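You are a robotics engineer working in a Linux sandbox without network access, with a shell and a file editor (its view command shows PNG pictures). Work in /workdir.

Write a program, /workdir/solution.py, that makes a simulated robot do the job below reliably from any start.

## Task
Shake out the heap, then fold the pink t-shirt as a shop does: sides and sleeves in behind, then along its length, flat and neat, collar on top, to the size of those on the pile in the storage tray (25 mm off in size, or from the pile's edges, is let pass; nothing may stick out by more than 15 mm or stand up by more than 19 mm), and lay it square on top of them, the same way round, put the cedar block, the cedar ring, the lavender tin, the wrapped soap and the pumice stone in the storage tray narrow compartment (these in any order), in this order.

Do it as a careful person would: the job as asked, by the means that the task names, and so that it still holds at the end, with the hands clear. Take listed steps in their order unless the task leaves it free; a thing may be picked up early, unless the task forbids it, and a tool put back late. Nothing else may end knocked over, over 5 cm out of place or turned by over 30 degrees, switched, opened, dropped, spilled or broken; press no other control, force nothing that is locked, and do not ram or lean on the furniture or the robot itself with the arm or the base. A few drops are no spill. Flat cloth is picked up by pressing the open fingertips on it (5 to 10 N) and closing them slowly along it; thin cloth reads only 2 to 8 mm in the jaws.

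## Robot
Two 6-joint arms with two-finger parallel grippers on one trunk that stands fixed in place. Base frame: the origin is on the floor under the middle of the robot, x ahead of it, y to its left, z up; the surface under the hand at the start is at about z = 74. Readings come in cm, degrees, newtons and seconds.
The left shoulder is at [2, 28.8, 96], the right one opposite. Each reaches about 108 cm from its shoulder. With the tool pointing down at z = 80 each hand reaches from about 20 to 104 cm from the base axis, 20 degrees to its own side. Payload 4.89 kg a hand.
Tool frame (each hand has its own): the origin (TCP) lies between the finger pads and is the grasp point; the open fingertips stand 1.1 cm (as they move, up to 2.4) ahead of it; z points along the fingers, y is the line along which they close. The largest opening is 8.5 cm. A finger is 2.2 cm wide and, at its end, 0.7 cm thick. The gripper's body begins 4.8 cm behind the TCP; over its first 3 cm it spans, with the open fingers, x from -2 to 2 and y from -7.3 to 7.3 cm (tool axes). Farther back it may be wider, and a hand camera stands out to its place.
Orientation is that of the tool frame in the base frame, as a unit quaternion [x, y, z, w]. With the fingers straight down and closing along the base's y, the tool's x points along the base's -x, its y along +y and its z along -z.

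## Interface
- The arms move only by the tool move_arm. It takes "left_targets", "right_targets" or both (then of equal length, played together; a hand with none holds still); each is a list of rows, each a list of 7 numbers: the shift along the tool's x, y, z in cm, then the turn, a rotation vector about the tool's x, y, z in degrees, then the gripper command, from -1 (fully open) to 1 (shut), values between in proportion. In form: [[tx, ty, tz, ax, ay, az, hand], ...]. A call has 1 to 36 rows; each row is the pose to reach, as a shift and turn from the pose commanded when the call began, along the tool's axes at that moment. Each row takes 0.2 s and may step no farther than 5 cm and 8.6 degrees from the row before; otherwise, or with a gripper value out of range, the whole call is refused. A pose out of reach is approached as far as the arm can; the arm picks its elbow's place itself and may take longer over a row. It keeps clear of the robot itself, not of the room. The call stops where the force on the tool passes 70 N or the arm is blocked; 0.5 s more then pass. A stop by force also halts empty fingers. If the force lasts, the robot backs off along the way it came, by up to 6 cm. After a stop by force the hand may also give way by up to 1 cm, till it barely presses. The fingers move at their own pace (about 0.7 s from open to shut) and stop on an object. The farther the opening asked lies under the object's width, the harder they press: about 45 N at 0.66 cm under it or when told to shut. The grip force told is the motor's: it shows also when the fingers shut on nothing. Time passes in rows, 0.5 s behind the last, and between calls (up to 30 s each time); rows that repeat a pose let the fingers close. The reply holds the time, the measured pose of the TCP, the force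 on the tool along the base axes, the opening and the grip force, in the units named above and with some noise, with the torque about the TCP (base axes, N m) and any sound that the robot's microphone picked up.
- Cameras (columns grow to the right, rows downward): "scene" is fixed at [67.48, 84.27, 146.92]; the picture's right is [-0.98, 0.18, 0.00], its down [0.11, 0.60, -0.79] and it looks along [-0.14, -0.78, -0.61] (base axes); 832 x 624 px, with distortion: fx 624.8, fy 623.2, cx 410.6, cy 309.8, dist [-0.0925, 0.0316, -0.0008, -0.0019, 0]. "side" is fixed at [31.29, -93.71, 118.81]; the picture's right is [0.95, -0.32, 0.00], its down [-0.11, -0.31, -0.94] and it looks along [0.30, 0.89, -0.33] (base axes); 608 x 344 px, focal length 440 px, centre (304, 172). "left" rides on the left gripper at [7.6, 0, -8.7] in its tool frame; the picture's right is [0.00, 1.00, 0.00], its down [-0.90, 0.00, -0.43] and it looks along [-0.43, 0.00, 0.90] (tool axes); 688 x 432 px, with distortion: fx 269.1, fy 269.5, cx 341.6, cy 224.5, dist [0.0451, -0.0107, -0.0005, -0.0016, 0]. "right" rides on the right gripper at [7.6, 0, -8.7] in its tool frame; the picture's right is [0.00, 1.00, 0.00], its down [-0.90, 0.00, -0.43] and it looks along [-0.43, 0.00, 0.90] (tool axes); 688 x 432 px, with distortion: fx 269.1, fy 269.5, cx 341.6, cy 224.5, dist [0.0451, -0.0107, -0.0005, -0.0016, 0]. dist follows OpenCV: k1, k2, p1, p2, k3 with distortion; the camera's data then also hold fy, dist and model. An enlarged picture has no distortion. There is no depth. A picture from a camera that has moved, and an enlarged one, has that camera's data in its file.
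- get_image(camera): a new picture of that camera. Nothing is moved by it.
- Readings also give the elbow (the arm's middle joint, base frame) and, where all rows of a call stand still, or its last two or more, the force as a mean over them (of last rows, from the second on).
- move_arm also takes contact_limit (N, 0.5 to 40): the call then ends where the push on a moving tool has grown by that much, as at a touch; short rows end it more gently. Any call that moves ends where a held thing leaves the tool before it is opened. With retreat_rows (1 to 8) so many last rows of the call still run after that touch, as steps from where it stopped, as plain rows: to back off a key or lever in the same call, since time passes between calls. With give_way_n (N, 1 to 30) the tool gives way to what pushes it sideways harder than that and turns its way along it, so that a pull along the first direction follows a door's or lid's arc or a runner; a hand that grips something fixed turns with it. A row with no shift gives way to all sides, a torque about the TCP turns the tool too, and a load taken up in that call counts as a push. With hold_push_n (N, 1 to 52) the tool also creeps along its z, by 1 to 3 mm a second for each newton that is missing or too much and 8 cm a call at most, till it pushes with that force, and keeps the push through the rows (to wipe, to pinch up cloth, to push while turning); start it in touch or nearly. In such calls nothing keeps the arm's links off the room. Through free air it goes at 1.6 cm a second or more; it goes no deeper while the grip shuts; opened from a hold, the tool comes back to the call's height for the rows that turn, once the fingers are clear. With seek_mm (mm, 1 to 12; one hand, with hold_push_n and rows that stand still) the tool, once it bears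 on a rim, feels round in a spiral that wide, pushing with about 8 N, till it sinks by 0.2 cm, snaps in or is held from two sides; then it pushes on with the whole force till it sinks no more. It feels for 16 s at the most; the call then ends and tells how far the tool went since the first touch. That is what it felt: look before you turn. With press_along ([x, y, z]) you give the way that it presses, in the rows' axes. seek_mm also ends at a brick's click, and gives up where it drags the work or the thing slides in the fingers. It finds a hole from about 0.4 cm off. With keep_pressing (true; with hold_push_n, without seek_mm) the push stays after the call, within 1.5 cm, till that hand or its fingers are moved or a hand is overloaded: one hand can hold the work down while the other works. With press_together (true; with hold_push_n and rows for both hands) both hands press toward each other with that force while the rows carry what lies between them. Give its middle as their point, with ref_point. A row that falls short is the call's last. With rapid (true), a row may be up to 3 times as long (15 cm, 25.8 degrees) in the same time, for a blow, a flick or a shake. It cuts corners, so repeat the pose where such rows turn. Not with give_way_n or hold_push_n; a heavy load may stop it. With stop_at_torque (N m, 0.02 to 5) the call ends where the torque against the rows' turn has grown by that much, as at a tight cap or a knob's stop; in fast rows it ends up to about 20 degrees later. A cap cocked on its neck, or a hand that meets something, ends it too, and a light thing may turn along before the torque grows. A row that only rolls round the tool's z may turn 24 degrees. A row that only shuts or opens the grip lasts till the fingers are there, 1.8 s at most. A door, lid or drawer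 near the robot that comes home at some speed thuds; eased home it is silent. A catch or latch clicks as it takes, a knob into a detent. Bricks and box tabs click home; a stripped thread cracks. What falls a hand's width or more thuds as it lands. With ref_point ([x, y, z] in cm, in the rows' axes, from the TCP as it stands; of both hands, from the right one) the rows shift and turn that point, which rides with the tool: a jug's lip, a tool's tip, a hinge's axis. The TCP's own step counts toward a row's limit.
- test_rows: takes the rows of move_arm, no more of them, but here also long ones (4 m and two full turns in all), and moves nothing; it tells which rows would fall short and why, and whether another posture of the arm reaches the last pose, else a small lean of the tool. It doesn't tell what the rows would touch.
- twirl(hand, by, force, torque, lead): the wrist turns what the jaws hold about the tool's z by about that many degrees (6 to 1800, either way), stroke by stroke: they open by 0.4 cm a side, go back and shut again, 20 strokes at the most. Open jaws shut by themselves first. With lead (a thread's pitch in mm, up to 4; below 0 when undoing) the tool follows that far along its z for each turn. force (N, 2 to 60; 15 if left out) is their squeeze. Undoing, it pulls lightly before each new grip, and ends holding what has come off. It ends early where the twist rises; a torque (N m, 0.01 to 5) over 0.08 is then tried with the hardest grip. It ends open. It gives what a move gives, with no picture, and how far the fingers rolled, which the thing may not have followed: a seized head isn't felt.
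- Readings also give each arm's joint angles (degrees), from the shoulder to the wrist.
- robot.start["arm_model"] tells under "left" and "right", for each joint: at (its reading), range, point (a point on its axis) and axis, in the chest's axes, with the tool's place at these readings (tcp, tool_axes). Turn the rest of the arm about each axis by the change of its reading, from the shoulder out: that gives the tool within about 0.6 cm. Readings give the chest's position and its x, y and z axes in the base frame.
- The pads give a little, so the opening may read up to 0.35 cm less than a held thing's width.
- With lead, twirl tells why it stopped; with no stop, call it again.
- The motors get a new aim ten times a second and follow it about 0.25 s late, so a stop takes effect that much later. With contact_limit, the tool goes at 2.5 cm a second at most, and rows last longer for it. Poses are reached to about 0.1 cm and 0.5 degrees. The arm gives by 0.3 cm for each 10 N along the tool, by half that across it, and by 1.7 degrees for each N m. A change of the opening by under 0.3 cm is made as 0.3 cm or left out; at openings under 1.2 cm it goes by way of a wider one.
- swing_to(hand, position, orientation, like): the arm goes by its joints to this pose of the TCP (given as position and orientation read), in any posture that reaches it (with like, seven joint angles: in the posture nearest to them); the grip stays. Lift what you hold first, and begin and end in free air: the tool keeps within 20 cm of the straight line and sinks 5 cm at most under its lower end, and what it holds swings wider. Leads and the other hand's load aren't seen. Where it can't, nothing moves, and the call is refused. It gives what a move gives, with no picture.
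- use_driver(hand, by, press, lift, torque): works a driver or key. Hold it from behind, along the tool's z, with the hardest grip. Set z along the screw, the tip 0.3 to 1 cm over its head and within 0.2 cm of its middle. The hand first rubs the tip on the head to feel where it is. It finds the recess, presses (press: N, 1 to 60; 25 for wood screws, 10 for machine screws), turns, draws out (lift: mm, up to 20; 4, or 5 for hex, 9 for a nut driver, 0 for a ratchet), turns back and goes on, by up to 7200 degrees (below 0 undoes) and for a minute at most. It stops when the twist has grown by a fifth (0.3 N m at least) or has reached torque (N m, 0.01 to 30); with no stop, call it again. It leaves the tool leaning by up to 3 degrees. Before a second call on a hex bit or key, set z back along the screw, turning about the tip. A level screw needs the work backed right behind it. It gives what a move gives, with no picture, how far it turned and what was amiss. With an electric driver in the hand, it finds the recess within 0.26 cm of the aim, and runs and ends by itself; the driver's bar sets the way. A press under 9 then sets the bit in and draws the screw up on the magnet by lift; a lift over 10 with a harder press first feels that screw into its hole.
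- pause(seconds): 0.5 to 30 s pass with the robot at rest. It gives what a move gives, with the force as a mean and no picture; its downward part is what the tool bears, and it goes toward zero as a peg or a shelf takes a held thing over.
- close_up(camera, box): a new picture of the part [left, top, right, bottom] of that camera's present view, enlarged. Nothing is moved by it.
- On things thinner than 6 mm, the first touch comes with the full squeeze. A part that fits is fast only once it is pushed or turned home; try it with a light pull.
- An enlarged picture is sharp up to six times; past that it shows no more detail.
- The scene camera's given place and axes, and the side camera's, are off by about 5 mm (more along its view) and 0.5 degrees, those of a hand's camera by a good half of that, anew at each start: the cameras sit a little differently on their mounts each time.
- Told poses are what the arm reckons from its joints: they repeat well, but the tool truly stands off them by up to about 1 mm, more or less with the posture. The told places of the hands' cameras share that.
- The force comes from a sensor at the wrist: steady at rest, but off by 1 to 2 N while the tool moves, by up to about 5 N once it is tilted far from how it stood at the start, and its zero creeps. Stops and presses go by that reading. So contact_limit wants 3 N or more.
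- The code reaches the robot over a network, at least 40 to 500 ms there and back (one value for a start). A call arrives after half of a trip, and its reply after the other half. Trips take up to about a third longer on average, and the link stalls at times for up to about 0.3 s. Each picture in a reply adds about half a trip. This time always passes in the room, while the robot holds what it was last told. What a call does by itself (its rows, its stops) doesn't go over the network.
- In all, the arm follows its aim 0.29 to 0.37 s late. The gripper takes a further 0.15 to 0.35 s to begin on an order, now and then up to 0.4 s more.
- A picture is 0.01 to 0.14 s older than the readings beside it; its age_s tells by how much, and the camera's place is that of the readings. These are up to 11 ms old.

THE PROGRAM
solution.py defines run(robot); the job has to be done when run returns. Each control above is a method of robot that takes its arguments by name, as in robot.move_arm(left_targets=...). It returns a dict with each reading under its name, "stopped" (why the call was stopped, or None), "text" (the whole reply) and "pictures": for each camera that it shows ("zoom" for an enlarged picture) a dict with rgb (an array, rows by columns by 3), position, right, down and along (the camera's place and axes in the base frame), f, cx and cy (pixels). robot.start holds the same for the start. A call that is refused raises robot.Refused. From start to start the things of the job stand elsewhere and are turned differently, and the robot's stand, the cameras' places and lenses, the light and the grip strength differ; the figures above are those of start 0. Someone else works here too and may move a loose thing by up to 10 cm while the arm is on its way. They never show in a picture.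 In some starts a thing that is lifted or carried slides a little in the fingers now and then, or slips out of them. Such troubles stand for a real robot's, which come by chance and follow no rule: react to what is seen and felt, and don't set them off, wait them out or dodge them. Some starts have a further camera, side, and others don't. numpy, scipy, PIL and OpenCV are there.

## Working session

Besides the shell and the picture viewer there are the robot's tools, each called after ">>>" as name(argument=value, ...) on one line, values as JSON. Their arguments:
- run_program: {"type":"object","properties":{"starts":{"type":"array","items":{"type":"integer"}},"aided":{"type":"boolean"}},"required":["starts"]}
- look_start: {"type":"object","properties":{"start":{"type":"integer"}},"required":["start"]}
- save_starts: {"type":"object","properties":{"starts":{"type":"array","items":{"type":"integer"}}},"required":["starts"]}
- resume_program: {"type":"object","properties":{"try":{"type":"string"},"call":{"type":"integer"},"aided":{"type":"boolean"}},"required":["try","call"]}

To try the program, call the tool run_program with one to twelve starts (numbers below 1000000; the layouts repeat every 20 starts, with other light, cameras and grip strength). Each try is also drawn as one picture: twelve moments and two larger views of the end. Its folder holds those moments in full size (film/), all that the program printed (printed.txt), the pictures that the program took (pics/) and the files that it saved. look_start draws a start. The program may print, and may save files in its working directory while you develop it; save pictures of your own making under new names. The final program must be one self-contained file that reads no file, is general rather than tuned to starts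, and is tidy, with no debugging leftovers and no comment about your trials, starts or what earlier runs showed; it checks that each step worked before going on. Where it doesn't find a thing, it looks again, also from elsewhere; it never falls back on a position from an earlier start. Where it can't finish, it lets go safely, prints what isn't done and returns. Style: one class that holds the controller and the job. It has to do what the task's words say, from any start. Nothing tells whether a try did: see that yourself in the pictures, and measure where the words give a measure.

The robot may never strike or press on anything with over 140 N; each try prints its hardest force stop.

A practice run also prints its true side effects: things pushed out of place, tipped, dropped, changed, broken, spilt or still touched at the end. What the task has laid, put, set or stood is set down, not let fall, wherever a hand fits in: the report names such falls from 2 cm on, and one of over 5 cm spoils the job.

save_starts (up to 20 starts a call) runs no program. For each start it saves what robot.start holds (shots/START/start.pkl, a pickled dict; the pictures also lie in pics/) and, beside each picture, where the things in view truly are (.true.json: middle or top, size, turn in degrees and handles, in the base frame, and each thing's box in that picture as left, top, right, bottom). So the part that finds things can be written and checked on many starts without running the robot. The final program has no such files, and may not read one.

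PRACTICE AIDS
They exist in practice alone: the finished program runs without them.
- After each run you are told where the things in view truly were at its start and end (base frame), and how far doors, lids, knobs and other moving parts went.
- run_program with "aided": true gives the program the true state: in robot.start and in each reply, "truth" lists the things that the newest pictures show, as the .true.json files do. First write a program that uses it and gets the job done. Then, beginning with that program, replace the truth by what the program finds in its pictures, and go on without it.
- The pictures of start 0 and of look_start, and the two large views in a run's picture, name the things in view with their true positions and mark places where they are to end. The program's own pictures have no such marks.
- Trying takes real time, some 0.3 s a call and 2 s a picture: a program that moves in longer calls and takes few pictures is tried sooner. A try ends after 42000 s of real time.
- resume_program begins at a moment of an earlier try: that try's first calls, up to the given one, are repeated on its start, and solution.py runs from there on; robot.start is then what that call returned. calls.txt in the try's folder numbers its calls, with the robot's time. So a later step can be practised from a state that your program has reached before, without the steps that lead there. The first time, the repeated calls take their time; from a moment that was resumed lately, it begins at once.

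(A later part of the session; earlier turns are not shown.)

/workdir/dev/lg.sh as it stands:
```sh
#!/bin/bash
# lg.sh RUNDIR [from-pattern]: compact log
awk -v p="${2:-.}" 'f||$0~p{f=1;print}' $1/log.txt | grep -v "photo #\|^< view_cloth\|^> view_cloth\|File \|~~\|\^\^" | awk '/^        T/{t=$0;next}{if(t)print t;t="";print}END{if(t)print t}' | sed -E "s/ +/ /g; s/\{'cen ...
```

```bash
cd /workdir; dev/lg.sh runs/013_start7 "> fold_hem" | cut -c1-200 | sed -E 's/ F\[[^]]*\]//g' | head -60
```

```text
> fold_hem ([45.6 7.6 -90.4] [68.8 28.8] <(352, 379)> <(352, 379, 2)>) 
> end_of ([45.6 7.6 -90.4] <(30845, 2)> -1) 
< end_of ([45.8 42.0 -90.4] 11.3) 
> end_of ([45.6 7.6 -90.4] <(30845, 2)> 1) 
< end_of ([45.5 -24.9 -90.4] 11.1) 
> fit_part (<(352, 379)> <(352, 379, 2)> ((64.2 -12.0) (65.1 -9.3) (66.7 -7.5) (65.4 -4.0) (65.1 0.000) (65.4 4.0) (66.7 7.5) (65.1 9.3) (64.2 12.0)) 1 (65.1 0.000) (45.5 -25.2 -90.4) 7.5 16) 
< fit_part ([45.6 40.1 -90.5] 0.114) 
> pinch ({left:[57.1 40.1 74.2 -0.4 -12.0 -4.1] right:[34.5 40.3 74.2 -0.4 -0.0 -4.1]} 5.0 0.5 {left:[57.1 38.1 74.2 -0.4 -12.1 -10.3] right:[34.5 38.3 74.2 -0.4 -0.1 -10.3]}) 
 1112s c179.2 #35 n13 | l [57.3 39.9 74.3 -0.5 -12.1 -4.5] w5.04 g0 | r [34.2 40.3 74.5 -0.3 0.1 -4.0] w5.0 g0 
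 T ([38.2 40.9 75.4] [51.5 40.2 76.1] [45.1 -12.4 75.9] [50.2 -12.7 74.5] [44.7 -25.3 74.2]) top_z: 77.5, lies_open: 0.55}
 1402s c187.5 #36 n14 {hold_push_n:9} | l [57.0 38.1 74.3 -0.3 -11.9 -9.8] e0.5 w0.72 g14 | r [34.5 38.3 74.2 -0.3 -0.1 -10.0] e0.6 w0.52 g8 
 T ([37.3 39.8 76.4] [51.2 40.1 76.5] [45.1 -12.4 75.9] [50.2 -12.7 74.5] [44.8 -25.3 74.2]) top_z: 77.5, lies_open: 0.54}
 1550s c192.7 #37 n22 | l [57.1 -0.4 92.2 -0.5 -12.0 -0.4] w0.65 g11 | r [34.0 -0.3 92.1 -0.3 -0.1 -0.2] w0.43 g4 
 T ([37.3 -0.6 94.7] [50.5 -0.3 94.4] [45.1 -12.4 75.9] [50.2 -12.7 74.5] [44.8 -25.3 74.2]) top_z: 94.7, lies_open: 0.33}
> fit_part (<(352, 379)> <(352, 379, 2)> ((64.2 -12.0) (65.1 -9.3) (66.7 -7.5) (65.4 -4.0) (65.1 0.000) (65.4 4.0) (66.7 7.5) (65.1 9.3) (64.2 12.0)) 1 (65.1 0.000) (45.0 -25.0 -90.4) 7.5 16) 
< fit_part ([45.5 40.3 -90.9] 0.172) 
 1661s c196.0 #41 n11 | l [56.6 -16.8 76.0 -0.2 -10.8 24.1] w0.65 g11 | r [33.3 -16.7 76.1 -0.2 0.1 24.6] w0.49 g5 
 T ([36.6 -17.7 78.3] [50.2 -18.0 77.8] [44.5 -13.1 75.6] [50.2 -13.0 74.5] [44.8 -25.3 74.2]) top_z: 78.3, lies_open: 0.3}
> release ({left:1 right:-1} 3.0) 
 1787s c199.0 #44 n7 | l [57.6 -18.9 92.0 -0.2 -2.0 16.0] w3.04 g0 | r [33.2 -19.0 92.0 -0.2 -0.1 25.0] w2.95 g0 
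 T ([36.8 -19.5 75.5] [50.0 -20.3 74.8] [44.5 -13.2 75.6] [50.2 -13.2 74.5] [44.6 -25.5 74.2]) top_z: 78.5, lies_open: 0.3}
 1796s c201.3 #45 n8 | l [54.1 27.7 116.7 -90.2 0.1 -0.2] w8.51 g0 | r [54.0 -11.1 116.8 89.8 0.2 -0.1] w8.51 g0 
> measure_fold ([45.0 8.2 -90.0] <(16373, 2)>) 
< measure_fold ([45.2 -8.5 -90.6] [36.5 29.2]) 
 widths [29.3 29.3 29.5 29.5 29.5 29.8 29.3 29.5 29.3 29.3 29.3 28.8 29.3 29. ]
 1812s c203.6 #50 n5 | l [48.0 53.2 116.0 -90.1 -0.0 -0.2] w8.51 g0 
 1815s c204.9 #51 n3 | r [45.1 -10.0 106.7 90.4 -0.0 -9.5] w8.51 g0 
 1824s c206.6 #54 n3 | r [45.2 4.1 106.7 89.9 -0.1 -9.5] w8.51 g0 
> find_tray () 
 1836s c209.2 #57 n8 | r [46.9 -47.0 117.7 89.9 -0.2 -9.4] w8.51 g0 
> measure_fold ([47.1 -54.6 -0.7] <(23610, 2)>) 
< measure_fold ([47.1 -54.6 -0.9] [35.8 27.2]) 
> lay_on_pile ([45.2 -8.5 -90.6] [36.5 29.2] <(352, 379)> <(352, 379, 2)>) 
> end_of ([45.2 -8.5 -90.6] <(16373, 2)> 1) 
< end_of ([44.9 -24.9 -90.6] 11.6) 
 1848s c212.6 #59 n12 | l [33.5 -24.8 98.7 -0.6 -3.3 -3.4] w8.51 g0 | r [56.7 -25.1 99.0 -0.7 -11.7 0.1] w8.51 g0 
> pinch ({left:[33.4 -21.5 74.4 -0.6 -0.2 1.8] right:[56.5 -21.8 74.4 -0.6 -12.0 4.6]} 8.0 0.8 {left:[33.4 -18.0 74.4 -0.6 3.1 9.8] right:[56.6 -18.3 74.4 -0.6 -11.9 11.5]}) 
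 1944s c214.9 #60 n8 | l [33.4 -21.5 73.7 -0.3 -0.3 1.8] w8.05 g0 | r [56.5 -21.8 73.8 -0.8 -12.1 4.6] w8.05 g0 
 T ([36.8 -19.6 75.3] [50.1 -20.3 74.8] [44.5 -13.2 75.6] [50.2 -13.2 74.5] [44.6 -25.5 74.2]) top_z: 77.8, lies_open: 0.3}
 2195s c219.4 #61 n14 {hold_push_n:9} | l [33.5 -18.2 74.6 -0.7 3.4 9.5] w0.88 g33 | r [56.5 -18.2 74.8 -0.3 -11.7 11.4] w1.04 g28 
 T ([36.8 -17.6 76.4] [50.0 -18.7 76.6] [44.5 -13.1 75.7] [50.0 -13.0 74.5] [45.1 -20.9 74.6]) top_z: 78.0, lies_open: 0.26}
 2479s c227.1 #62 n35 | l [29.1 -42.4 109.3 -90.4 -21.1 -20.7] w0.79 g32 | r [28.6 -66.1 109.5 -90.9 0.2 -0.0] w0.92 g26 
 T ([30.6 -44.9 111.0] [29.1 -59.0 110.3] [31.0 -53.7 101.8] [28.2 -57.0 100.4] [27.0 -53.8 109.6]) top_z: 112.6, lies_open: 0.06}
 2640s c231.4 #65 n16 | l [56.5 -43.1 80.5 -91.4 -1.8 -25.0] w0.79 g31 | r [56.1 -66.7 80.4 -91.1 -24.8 0.2] w0.95 g25 
 T ([57.4 -45.5 82.6] [56.7 -59.7 81.3] [49.0 -54.4 78.9] [48.0 -57.5 80.3] [54.2 -54.6 81.5]) top_z: 83.7, lies_open: 0.24}
> release ({left:1 right:-1} 4.0) 
 2747s c234.2 #68 n6 | l [56.7 -41.0 91.9 -91.1 -0.3 -25.6] w4.0 g0 | r [58.1 -66.8 92.0 -91.1 -24.8 0.2] w4.03 g0 
 T ([59.4 -46.6 78.9] [58.5 -59.7 79.6] [49.0 -54.4 78.9] [48.0 -57.5 80.4] [56.7 -54.7 80.6]) top_z: 83.9, lies_open: 0.26}
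 2779s c237.7 #69 n13 | l [48.3 53.2 115.8 -90.4 -0.1 -0.2] w4.0 g0 
 T ([59.4 -46.6 78.9] [58.5 -59.7 79.6] [49.0 -54.4 78.9] [48.0 -57.5 80.4] [56.7 -54.7 80.6]) top_z: 83.8, lies_open: 0.26}
 2787s c241.3 #70 n14 | r [47.1 -56.0 106.7 90.2 0.0 -9.4] w8.48 g0 
 2795s c243.0 #73 n3 | r [47.1 -42.0 106.8 89.8 0.1 -9.7] w8.48 g0 
```

```bash
cd /workdir; ls; ls runs | tail -30; wc -l dev/main.py; sed -n 1,420p dev/main.py
```

```text
dev
pics
runs
shots
solution.py
start0
008_start7
008_start9
009_start0
009_start1
009_start15
009_start2
009_start7
009_start9
010_start7
011_start7
012_start7
013_start7
014_start21
014_start22
014_start29
014_start35
014_start36
014_start39
015_start41
015_start42
015_start49
015_start55
015_start56
015_start59
016_start61
016_start63
016_start68
016_start74
016_start75
016_start79
1378 dev/main.py
"""Shake out a t-shirt, fold it, lay it on the pile, and put five small things in the tray.

Lengths are in cm and angles in degrees, in the base frame. A place on the table is x, y, yaw. A hand's
pose is x, y, z of its shut fingertips, its yaw, and how far its fingers lean toward x and toward y.
A step that does not work raises RuntimeError.
"""
import cv2
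import numpy as np
from scipy.ndimage import binary_fill_holes, map_coordinates
from scipy.optimize import minimize
from scipy.spatial.transform import Rotation

SIDE = {"left": 1, "right": -1}
OTHER = {"left": "right", "right": "left"}
INWARD = {"left": -90.0, "right": 90.0}  # the yaw at which a hand's camera looks toward the other hand
OPEN, SHUT = 8.5, 0.0
FINGERTIP = 2.5  # from the TCP to the shut fingertips
CAMERA = np.array([7.6, 0.0, -8.7 - FINGERTIP])  # from the fingertips to the hand's camera, in tool axes
SWIFT, STEADY, GENTLE = 8.0, 4.4, 1.5  # cm a row
PATIENCE = 620.0  # seconds after which no new attempt at the shirt is begun

TABLE = 74.0
TUB_SIZE, TUB_RIM = (23.2, 29.0), TABLE + 9.0
TRAY_SIZE, TRAY_RIM, TRAY_FLOOR = (41.0, 43.0), TABLE + 3.0, TABLE + 0.5
COMPARTMENT_SIZE, COMPARTMENT_OFFSET = (39.8, 7.8), 17.0
PILE_TOP = TABLE + 4.4
BOARD_TOP = TABLE + 0.8
THINGS = {  # look, length, width, height
    "cedar block": ("cedar", 6.0, 3.0, 2.2),
    "wrapped soap": ("cream", 6.2, 4.0, 2.2),
    "pumice stone": ("speckled", 6.0, 3.8, 2.8),
    "cedar ring": ("cedar", 4.3, 4.3, 1.8),
    "lavender tin": ("purple", 4.8, 4.8, 2.4),
}
RING_WALL = 1.4
LIKE = 0.55  # the least score at which a thing counts as seen
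FINGER_ROOM = 1.9  # left between things in the compartment

# The flat shirt: from the middle of its hem toward the collar, and outward from its centre line.
HEM_CORNER, ARMPIT, SHOULDER, NAPE = (0.4, 23.5), (41.0, 23.8), (62.7, 21.0), (66.4, 0.0)
COLLAR = [NAPE, (66.7, 4.0), (68.0, 7.5), (66.4, 9.3)]
SLEEVE = [SHOULDER, (58.6, 28.4), (51.6, 36.0), (39.6, 28.8)]
SIDE_AND_HEM = [ARMPIT, HEM_CORNER, (0.0, 0.0), (0.0, -10.0)]
LOOP = 1.1  # the length of cloth that a fold takes up by being round
TWO_LAYERS = 0.28  # the least opening of jaws that hold a pinch of both front and back


class ShirtJob:
    """The controller of the two arms, and the job that they do."""

    def __init__(self, robot):
        self.robot = robot
        self.readings = robot.start
        self.opening = {hand: OPEN for hand in SIDE}
        self.holding = set()
        self.near = self.far = self.left_edge = None
        self.tray = self.pile = self.pile_size = None
        self.tub = self.tub_home = None
        self.undone = ["the t-shirt", *(f"the {name}" for name in THINGS)]

    # ---------------------------------------------------------------- geometry

    @staticmethod
    def heading(angle):
        return np.array([np.cos(np.radians(angle)), np.sin(np.radians(angle))])

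    @staticmethod
    def bearing(vector):
        return float(np.degrees(np.arctan2(vector[1], vector[0])))

    @staticmethod
    def wrap(angle, period, around=0.0):
        return (angle - around + period / 2) % period - period / 2 + around

    def to_world(self, place, points):
        c, s = self.heading(place[2])
        return np.asarray(points, float) @ [[c, s], [-s, c]] + place[:2]

    def to_local(self, place, points):
        c, s = self.heading(place[2])
        return (np.asarray(points, float)[..., :2] - place[:2]) @ [[c, -s], [s, c]]

    @staticmethod
    def grid(xs, ys, cell=0.25):
        return np.stack(np.meshgrid(np.arange(*xs, cell), np.arange(*ys, cell), indexing="ij"), -1)

    def within(self, place, size, points, margin=0.0):
        return (np.abs(self.to_local(place, points)) < np.divide(size, 2) + margin).all(-1)

    @property
    def tray_edge(self):
        corners = [(TRAY_SIZE[0] / 2 * end, TRAY_SIZE[1] / 2) for end in (1, -1)]
        return self.to_world(self.tray, corners)[:, 1].max()

    @property
    def size(self):
        """The length and width to fold to: those of the pile, whose rounded edges look a little smaller."""
        return self.pile_size + (1.0, 0.3)

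    @property
    def middle(self):
        """The y of the middle of the free table between the tray and the left edge."""
        return (self.tray_edge + self.left_edge) / 2

    # ---------------------------------------------------------------- moving

    @staticmethod
    def axes(pose):
        """The tool's axes in a pose, as the columns of a matrix."""
        lean = Rotation.from_rotvec([pose[5], -pose[4], 0.0], degrees=True)
        return (lean * Rotation.from_euler("yz", [180.0, pose[3]], degrees=True)).as_matrix()

    def shortfall(self, hand, pose):
        """How far a pose lies beyond (above 0) or inside (below 0) the arm's easy reach, and the arm's heading."""
        fingers = self.axes(pose)[:, 2]
        wrist = pose[:3] - fingers * (24.2 + FINGERTIP) - [6.0, 42.0 * SIDE[hand], 96.0]
        radius = max(np.hypot(*wrist[:2]), 13.5)
        angle = np.arctan2(wrist[1], wrist[0]) + SIDE[hand] * np.arcsin(13.4 / radius)
        ahead = np.array([np.cos(angle), np.sin(angle), 0.0])
        link = np.cross(fingers, [-ahead[1], ahead[0], 0.0])
        joint = wrist - 10.0 * link / max(np.linalg.norm(link), 1e-6)
        out = joint @ ahead
        return max(np.hypot(out, joint[2]) - 79.5, 0.0) + min(out - 16.0, 0.0), ahead[:2]

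    def pose(self, hand, xy, z, yaw=None, lean=(0.0, 0.0), level=False):
        """Fingers down, or leaning by as much of lean as the arm allows, or leaning as it needs to get there.

        With level, that last lean keeps both fingertips at the same height."""
        for part in np.linspace(1, 0, 16):
            pose = np.array([xy[0], xy[1], z, INWARD[hand] if yaw is None else yaw, *(part * np.array(lean))])
            if self.shortfall(hand, pose)[0] >= 0:
                break
        while True:
            short, way = self.shortfall(hand, pose)
            if short == 0 or np.linalg.norm(pose[4:]) > (35 if level else 88):
                return pose
            if level:
                way = self.heading(pose[3]) * np.copysign(1.0, way @ self.heading(pose[3]))
            further = np.array([*pose[:4], *(pose[4:] + 1.5 * np.sign(short) * way)])
            if abs(self.shortfall(hand, further)[0]) >= abs(short):
                return pose
            pose = further

    def now(self, hand):
        _, jaws, fingers = Rotation.from_quat(self.readings[hand + "_orientation"]).as_matrix().T
        lean = self.heading(self.bearing(fingers)) * np.degrees(np.arccos(np.clip(-fingers[2], -1, 1)))
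        jaws = Rotation.from_rotvec([-lean[1], lean[0], 0.0], degrees=True).apply(jaws)
        yaw = self.wrap(self.bearing(jaws) - 90, 360, -20 * SIDE[hand])
        return np.array([*(self.readings[hand + "_position"] + FINGERTIP * fingers), yaw, *lean])

    @staticmethod
    def shifted(pose, shift):
        return pose + [*shift, 0.0, 0.0, 0.0]

    @staticmethod
    def drawn_in(opening):
        """How much less far the fingertips reach when they are held apart."""
        return 5.7 - np.sqrt(5.7 ** 2 - (opening / 2 - 0.54) ** 2)

    def raised(self, hand, by):
        now = self.now(hand)
        return self.pose(hand, now[:2], now[2] + by, now[3], now[4:])

    def width(self, hand):
        return self.readings[hand + "_gripper_width"]

    def move(self, *legs, may_stop=False, **options):
        """Go through legs. Each gives poses by hand, and may give openings ("open"), "pace" and least "rows"."""
        hands = [h for h in SIDE if any(h in leg or h in leg.get("open", ()) for leg in legs)]
        tracks = {hand: [np.append(self.now(hand), self.opening[hand])] for hand in hands}
        for leg in legs:
            pace, count, goals = leg.get("pace", STEADY), leg.get("rows", 1), {}
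            for hand, track in tracks.items():
                goals[hand] = np.append(leg.get(hand, track[-1][:6]), leg.get("open", {}).get(hand, track[-1][6]))
                change = goals[hand] - track[-1]
                turn = np.linalg.norm(change[3:6]) / np.clip(1.9 * pace, 6, 20)
                count = max(count, np.linalg.norm(change[:3]) / pace, turn)
            for hand, track in tracks.items():
                track.extend(np.linspace(track[-1], goals[hand], int(np.ceil(count)) + 1)[1:])
        return self.follow({hand: np.array(track[1:]) for hand, track in tracks.items()}, may_stop, options)

    def follow(self, tracks, may_stop, options):
        """Send rows of poses and openings, a call at a time; tells whether the arms were stopped."""
        restarts = 0
        while total := len(next(iter(tracks.values()))):
            count = int(np.ceil(total / np.ceil(total / 36)))
            rows = {hand: track[:count] for hand, track in tracks.items()}
            stopped = self.send(rows, options)
            if any(self.width(hand) < 0.1 for hand in self.holding):
                raise RuntimeError("what the hand held has slipped out of its fingers")
            away = np.max([np.linalg.norm(rows[hand][:, :3] - self.now(hand)[:3], axis=1) for hand in rows], 0)
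            if stopped:
                count = np.argmin(away + sum(np.abs(rows[hand][:, 6] - self.width(hand)) for hand in rows))
                self.opening.update({hand: rows[hand][count, 6] for hand in rows})
            if stopped and ("left the tool" in stopped or "broke the call off" in stopped) and restarts < 3:
                restarts += 1  # loose cloth has brushed the fingers, or the link has failed: go on from here
            elif stopped or (away[-1] > 4 and "hold_push_n" not in options):
                if may_stop:
                    return True
                raise RuntimeError(f"the arm was stopped ({stopped or 'out of reach'})")
            tracks = {hand: track[count:] for hand, track in tracks.items()}
        return False

    def send(self, tracks, options):
        targets, rapid = {}, False
        for hand, track in tracks.items():
            poses = np.vstack([self.now(hand), track[:, :6]])
            axes = np.array([self.axes(pose) for pose in poses])
            tcps = poses[:, :3] - FINGERTIP * axes[:, :, 2]
            shifts, turns = (tcps - tcps[0]) @ axes[0], Rotation.from_matrix(axes[0].T @ axes)
            rapid |= np.linalg.norm(np.diff(shifts, axis=0), axis=1).max() > 4.95
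            rapid |= np.degrees((turns[:-1].inv() * turns[1:]).magnitude()).max() > 8.5
            grips = np.clip(1 - 2 * track[:, 6] / OPEN, -1, 1)
            rows = np.column_stack([shifts[1:], turns[1:].as_rotvec(degrees=True), grips])
            targets[hand + "_targets"] = rows.tolist()
            self.opening[hand] = track[-1, 6]
        if rapid:
            options = dict(options, rapid=True)
        try:
            self.readings = self.robot.move_arm(**targets, **options)
        except self.robot.Refused as refusal:
            self.readings = self.robot.pause(seconds=0.5)
            return str(refusal)
        return self.readings["stopped"]

    def travel(self, **poses):
        """Take empty hands through free air, opening them on the way."""
        self.move({**poses, "pace": SWIFT, "open": {hand: OPEN for hand in poses}}, {})

    def rest(self, hand):
        """A pose on the hand's own side, clear of the work."""
        return self.pose(hand, (48.0, self.middle + 45.0 * SIDE[hand]), TABLE + 42)

    # ---------------------------------------------------------------- seeing

    def camera_over(self, hand, xy, height, yaw=None, back=0.0):
        """The pose that puts the hand's camera over xy, or as near as it gets, the fingers leaning back."""
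        yaw = INWARD[hand] if yaw is None else yaw
        view = np.array([xy[0], xy[1], TABLE + height, yaw, *(-back * self.heading(yaw))])
        for _ in range(30):
            pose = self.shifted(view, -self.axes(view) @ CAMERA)
            short, way = self.shortfall(hand, pose)
            if short == 0:
                break
            view += np.sign(short) * np.array([*(-0.5 * way), 0.0, 0.0, *way])
        return pose

    @staticmethod
    def develop(picture):
        """Add each pixel's redness, blueness and brightness, with the colour cast taken out by the table's wood."""
        picture = {key: np.asarray(value) for key, value in picture.items() if value is not None}
        red, green, blue = cv2.split(np.log(cv2.GaussianBlur(picture["rgb"].astype("f4"), (0, 0), 0.8) + 3))
        redness, blueness = red - green, blue - green
        wood = (blueness < -0.2) & (redness > 0.08) & (redness < 0.42)
        if wood.mean() > 0.03:
            redness -= np.median(redness[wood]) - 0.24
        return dict(picture, tones=cv2.merge([redness, blueness, green]))

    def photo(self, hand):
        return dict(self.develop(self.robot.get_image(camera=hand)["pictures"][hand]), shut=hand in self.holding)

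    @staticmethod
    def project(picture, points, z):
        """Pixels of points at height z, and which of them are in view and not behind the fingers."""
        rays = np.concatenate([points, np.broadcast_to(z, points.shape[:-1])[..., None]], -1) - picture["position"]
        depth = np.maximum(rays @ picture["along"], 1e-3)
        x, y = np.clip(rays @ picture["right"] / depth, -2, 2), np.clip(rays @ picture["down"] / depth, -2, 2)
        clear = (y < 0.11) | (y < 0.1 + 0.4 * np.abs(x) if picture.get("shut") else (np.abs(x) < 0.31) & (y < 0.57))
        if "dist" in picture:
            k1, k2, p1, p2, k3 = picture["dist"]
            r = x * x + y * y
            scale = 1 + r * (k1 + r * (k2 + r * k3))
            x, y = (x * scale + 2 * p1 * x * y + p2 * (r + 2 * x * x),
                    y * scale + 2 * p2 * x * y + p1 * (r + 2 * y * y))
        u, v = picture["cx"] + picture["f"] * x, picture["cy"] + picture.get("fy", picture["f"]) * y
        rows, columns = picture["rgb"].shape[:2]
        return u.astype("f4"), v.astype("f4"), clear & (u >= 0) & (v >= 0) & (u <= columns - 1) & (v <= rows - 1)

    def tones(self, pictures, points, z):
        """The colours at a grid of points, each from the nearest camera that sees it; NaN where none does."""
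        tones = np.full(points.shape[:2] + (3,), np.nan, "f4")
        nearest = np.full(points.shape[:2], np.inf)
        for picture in pictures:
            u, v, seen = self.project(picture, points, z)
            distance = np.linalg.norm(points - picture["position"][:2], axis=-1)
            better = seen & (distance < nearest)
            tones[better] = cv2.remap(picture["tones"], u, v, cv2.INTER_LINEAR)[better]
            nearest[better] = distance[better]
        return tones

    @staticmethod
    def coloured(tones, colour):
        red, blue, light = np.moveaxis(tones, -1, 0)
        return {
            "wood": (blue < -0.17) & (red > 0.1) & (red < 0.45) & (light > 3.6),
            "pale": (np.abs(red - 0.03) < 0.14) & (blue > -0.17) & (blue < 0.1) & (light > 4.2),
            "pink": (red > 0.16) & (blue > -0.05) & (blue < 0.9 * red) & (red - 2 * blue < 0.7) & (light > 3.2),
            "pinkish": (blue > -0.11) & (blue < 0.3) & (light > 3.2) & ((red > 0.1) | (light > 5.42)),
            "slate": (np.abs(red) < 0.15) & (blue > 0.03) & (light < 4.8),
        }[colour]

    @staticmethod
    def likeness(tones, look):
        """How much each point looks like one of the small things, from 0 to 1."""
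        def ramp(value, none, full):
            return np.nan_to_num(np.clip((value - none) / (full - none), 0, 1))

        red, blue, light = np.moveaxis(tones, -1, 0)
        if look == "cedar":
            return ramp(red, 0.31, 0.42) * ramp(blue, 0.0, -0.1)
        if look == "purple":
            lettered = ramp(blue, 0.28, 0.42) * ramp(red, 0.05, 0.15)
            return cv2.morphologyEx(lettered, cv2.MORPH_CLOSE, cv2.getStructuringElement(cv2.MORPH_ELLIPSE, (13, 13)))
        if look == "cream":
            brightest = np.percentile(np.nan_to_num(light), 99.5)
            return ramp(blue, -0.04, -0.12) * ramp(red, 0.2, 0.13) * ramp(light - brightest, -0.55, -0.25)
        grain = np.sqrt(np.maximum(cv2.cornerMinEigenVal(np.nan_to_num(light, nan=4.5), 5), 0))
        return ramp(grain, 0.06, 0.12) * ramp(np.abs(red), 0.22, 0.12)

    @staticmethod
    def patches(mask, smooth=3, close=3):
        """The connected parts of a mask, largest first, without specks or holes."""
        mask = binary_fill_holes(cv2.morphologyEx(mask.astype("u1"), cv2.MORPH_CLOSE, np.ones((close, close), "u1")))
        round_brush = cv2.getStructuringElement(cv2.MORPH_ELLIPSE, (smooth, smooth))
        mask = cv2.morphologyEx(mask.astype("u1"), cv2.MORPH_OPEN, round_brush)
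        _, labels, stats, _ = cv2.connectedComponentsWithStats(mask)
        return [labels == 1 + i for i in np.argsort(-stats[1:, cv2.CC_STAT_AREA])[:12]]

    def box_around(self, points, around=0.0):
        """The place and size of the smallest rectangle round points, its yaw within 45 degrees of around."""
        centre, size, angle = cv2.minAreaRect(points.astype("f4"))
        yaw = self.wrap(angle, 90, around)
        return np.array([*centre, yaw]), np.array(size[::-1] if round((yaw - angle) / 90) % 2 else size)

    def long_edges(self, place, cloth):
        """Stations along a folded shirt, short of its ends, and at each its two edges across it."""
        local = self.to_local(place, cloth)
        stations = np.arange(local[:, 0].min() + 3, local[:, 0].max() - 7, 2.0)
        slices = [local[np.abs(local[:, 0] - station) < 0.5, 1] for station in stations]
        if len(stations) < 8 or min(map(len, slices)) == 0:
            raise RuntimeError("the folded shirt has lost its shape")
        return stations, {-1: np.array([s.min() for s in slices]), 1: np.array([s.max() for s in slices])}

    def measure_fold(self, guess, cloth):
        """The place of the middle of a folded shirt, its yaw as that of guess, and its length and width."""
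        stations, edges = self.long_edges(guess, cloth)
        slope, offset = np.polyfit(stations, (edges[1] + edges[-1]) / 2, 1)
        place = np.array([*self.to_world(guess, (0, offset)), guess[2] + np.degrees(np.arctan(slope))])
        along = self.to_local(place, cloth)[:, 0]
        place[:2] = self.to_world(place, ((along.min() + along.max()) / 2, 0))
        return place, np.array([np.ptp(along), np.median(edges[1] - edges[-1])])

    @staticmethod
    def outline(*lines):
        """Points on and beside lines that have the inside on their left, each with its distance outside."""
        marks = []
        for line in lines:
            for start, end in zip(np.array(line[:-1]), np.array(line[1:])):
                length = np.linalg.norm(end - start)
                outward = np.array([end[1] - start[1], start[0] - end[0]]) / length
                count = max(1, round(length / 2.5))
                for part in (np.arange(count) + 0.5) / count:
                    marks += [(*(start + (end - start) * part + outward * off), off) for off in (-1.0, 0.0, 1.0)]
        return np.array(marks)

    def fit(self, mask, points, outline, guess, shift, turn):
        """The place near guess where an outline lies best on the mask's edge, and each mark's miss there."""
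        origin, cell = points[0, 0], points[1, 0, 0] - points[0, 0, 0]
        outside, inside = (cv2.distanceTransform(m.astype("u1"), cv2.DIST_L2, 5) for m in (~mask, mask))
        distance = np.where(mask, 0.5 - inside, outside - 0.5) * cell

        def misses(place, offsets=0.0, order=1):
            cells = (self.to_world(place, outline[:, :2]) + offsets - origin) / cell
            return map_coordinates(distance, np.moveaxis(cells, -1, 0), order=order, mode="nearest") - outline[:, 2]

        steps = np.linspace(-shift, shift, 2 * int(np.ceil(shift / 1.5)) + 1)
        offsets = np.stack(np.meshgrid(steps, steps), -1).reshape(-1, 1, 2)
        trials = []
        for yaw in guess[2] + np.linspace(-turn, turn, 2 * int(np.ceil(turn / 4)) + 1):
            costs = np.minimum(np.abs(misses(np.array([*guess[:2], yaw]), offsets, 0)), 3.0).mean(1)
            trials.append((costs.min(), *(guess[:2] + offsets[costs.argmin(), 0]), yaw))
        start = np.array(min(trials)[1:])
        simplex = start + np.vstack([np.zeros(3), np.diag([1.0, 1.0, 2.0])])
        best = minimize(lambda place: np.minimum(np.abs(misses(place)), 1.5).mean(), start, method="Nelder-Mead",
                        options={"initial_simplex": simplex, "xatol": 0.03, "fatol": 1e-3}).x
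        return best, misses(best)

    @staticmethod
    def corners(size):
        return np.array([(-1, -1), (1, -1), (1, 1), (-1, 1), (-1, -1)]) * size / 2

    def relief(self, pictures, points, levels, window):
        """Heights from two pictures: at each point the level where they agree best, and how well they do."""
        def blur(image):
            return cv2.GaussianBlur(image.astype("f4"), (0, 0), window / 2)

        scores = []
        for z in levels:
            views = [self.tones([picture], points, z)[..., 2] for picture in pictures]
            both = np.isfinite(sum(views))
            seen = blur(both) + 1e-6
            first, second = (np.where(both, view - blur(np.where(both, view, 0)) / seen, 0) for view in views)
            scores.append(seen * blur(first * second) / np.sqrt(blur(first ** 2) * blur(second ** 2) + 1e-10))
        return np.asarray(levels)[np.argmax(scores, 0)], np.max(scores, 0)

    # ---------------------------------------------------------------- the table, the tray and the tub

    def survey(self):
        """Find the table's edges, the pile with its tray, and the tub."""
        points, pictures = self.grid((5, 125), (-100, 85), 0.5), []
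        for left, right, x in ((52, -42, 55), (32, -56, 55), (60, -28, 62)):
            self.travel(left=self.pose("left", (x, left), TABLE + 56), right=self.pose("right", (x, right), TABLE + 56))
            pictures += [self.photo(hand) for hand in SIDE]
            if len(pictures) > 2 and self.read_survey(pictures, points):
                break
        else:
            raise RuntimeError("the table and the pile in its tray are not found")
        top = self.find_tray()
        along = self.to_local(self.pile, top)[:, 0]
        if np.sum(along > along.max() - 2) > 2 * np.sum(along < along.min() + 2):
```

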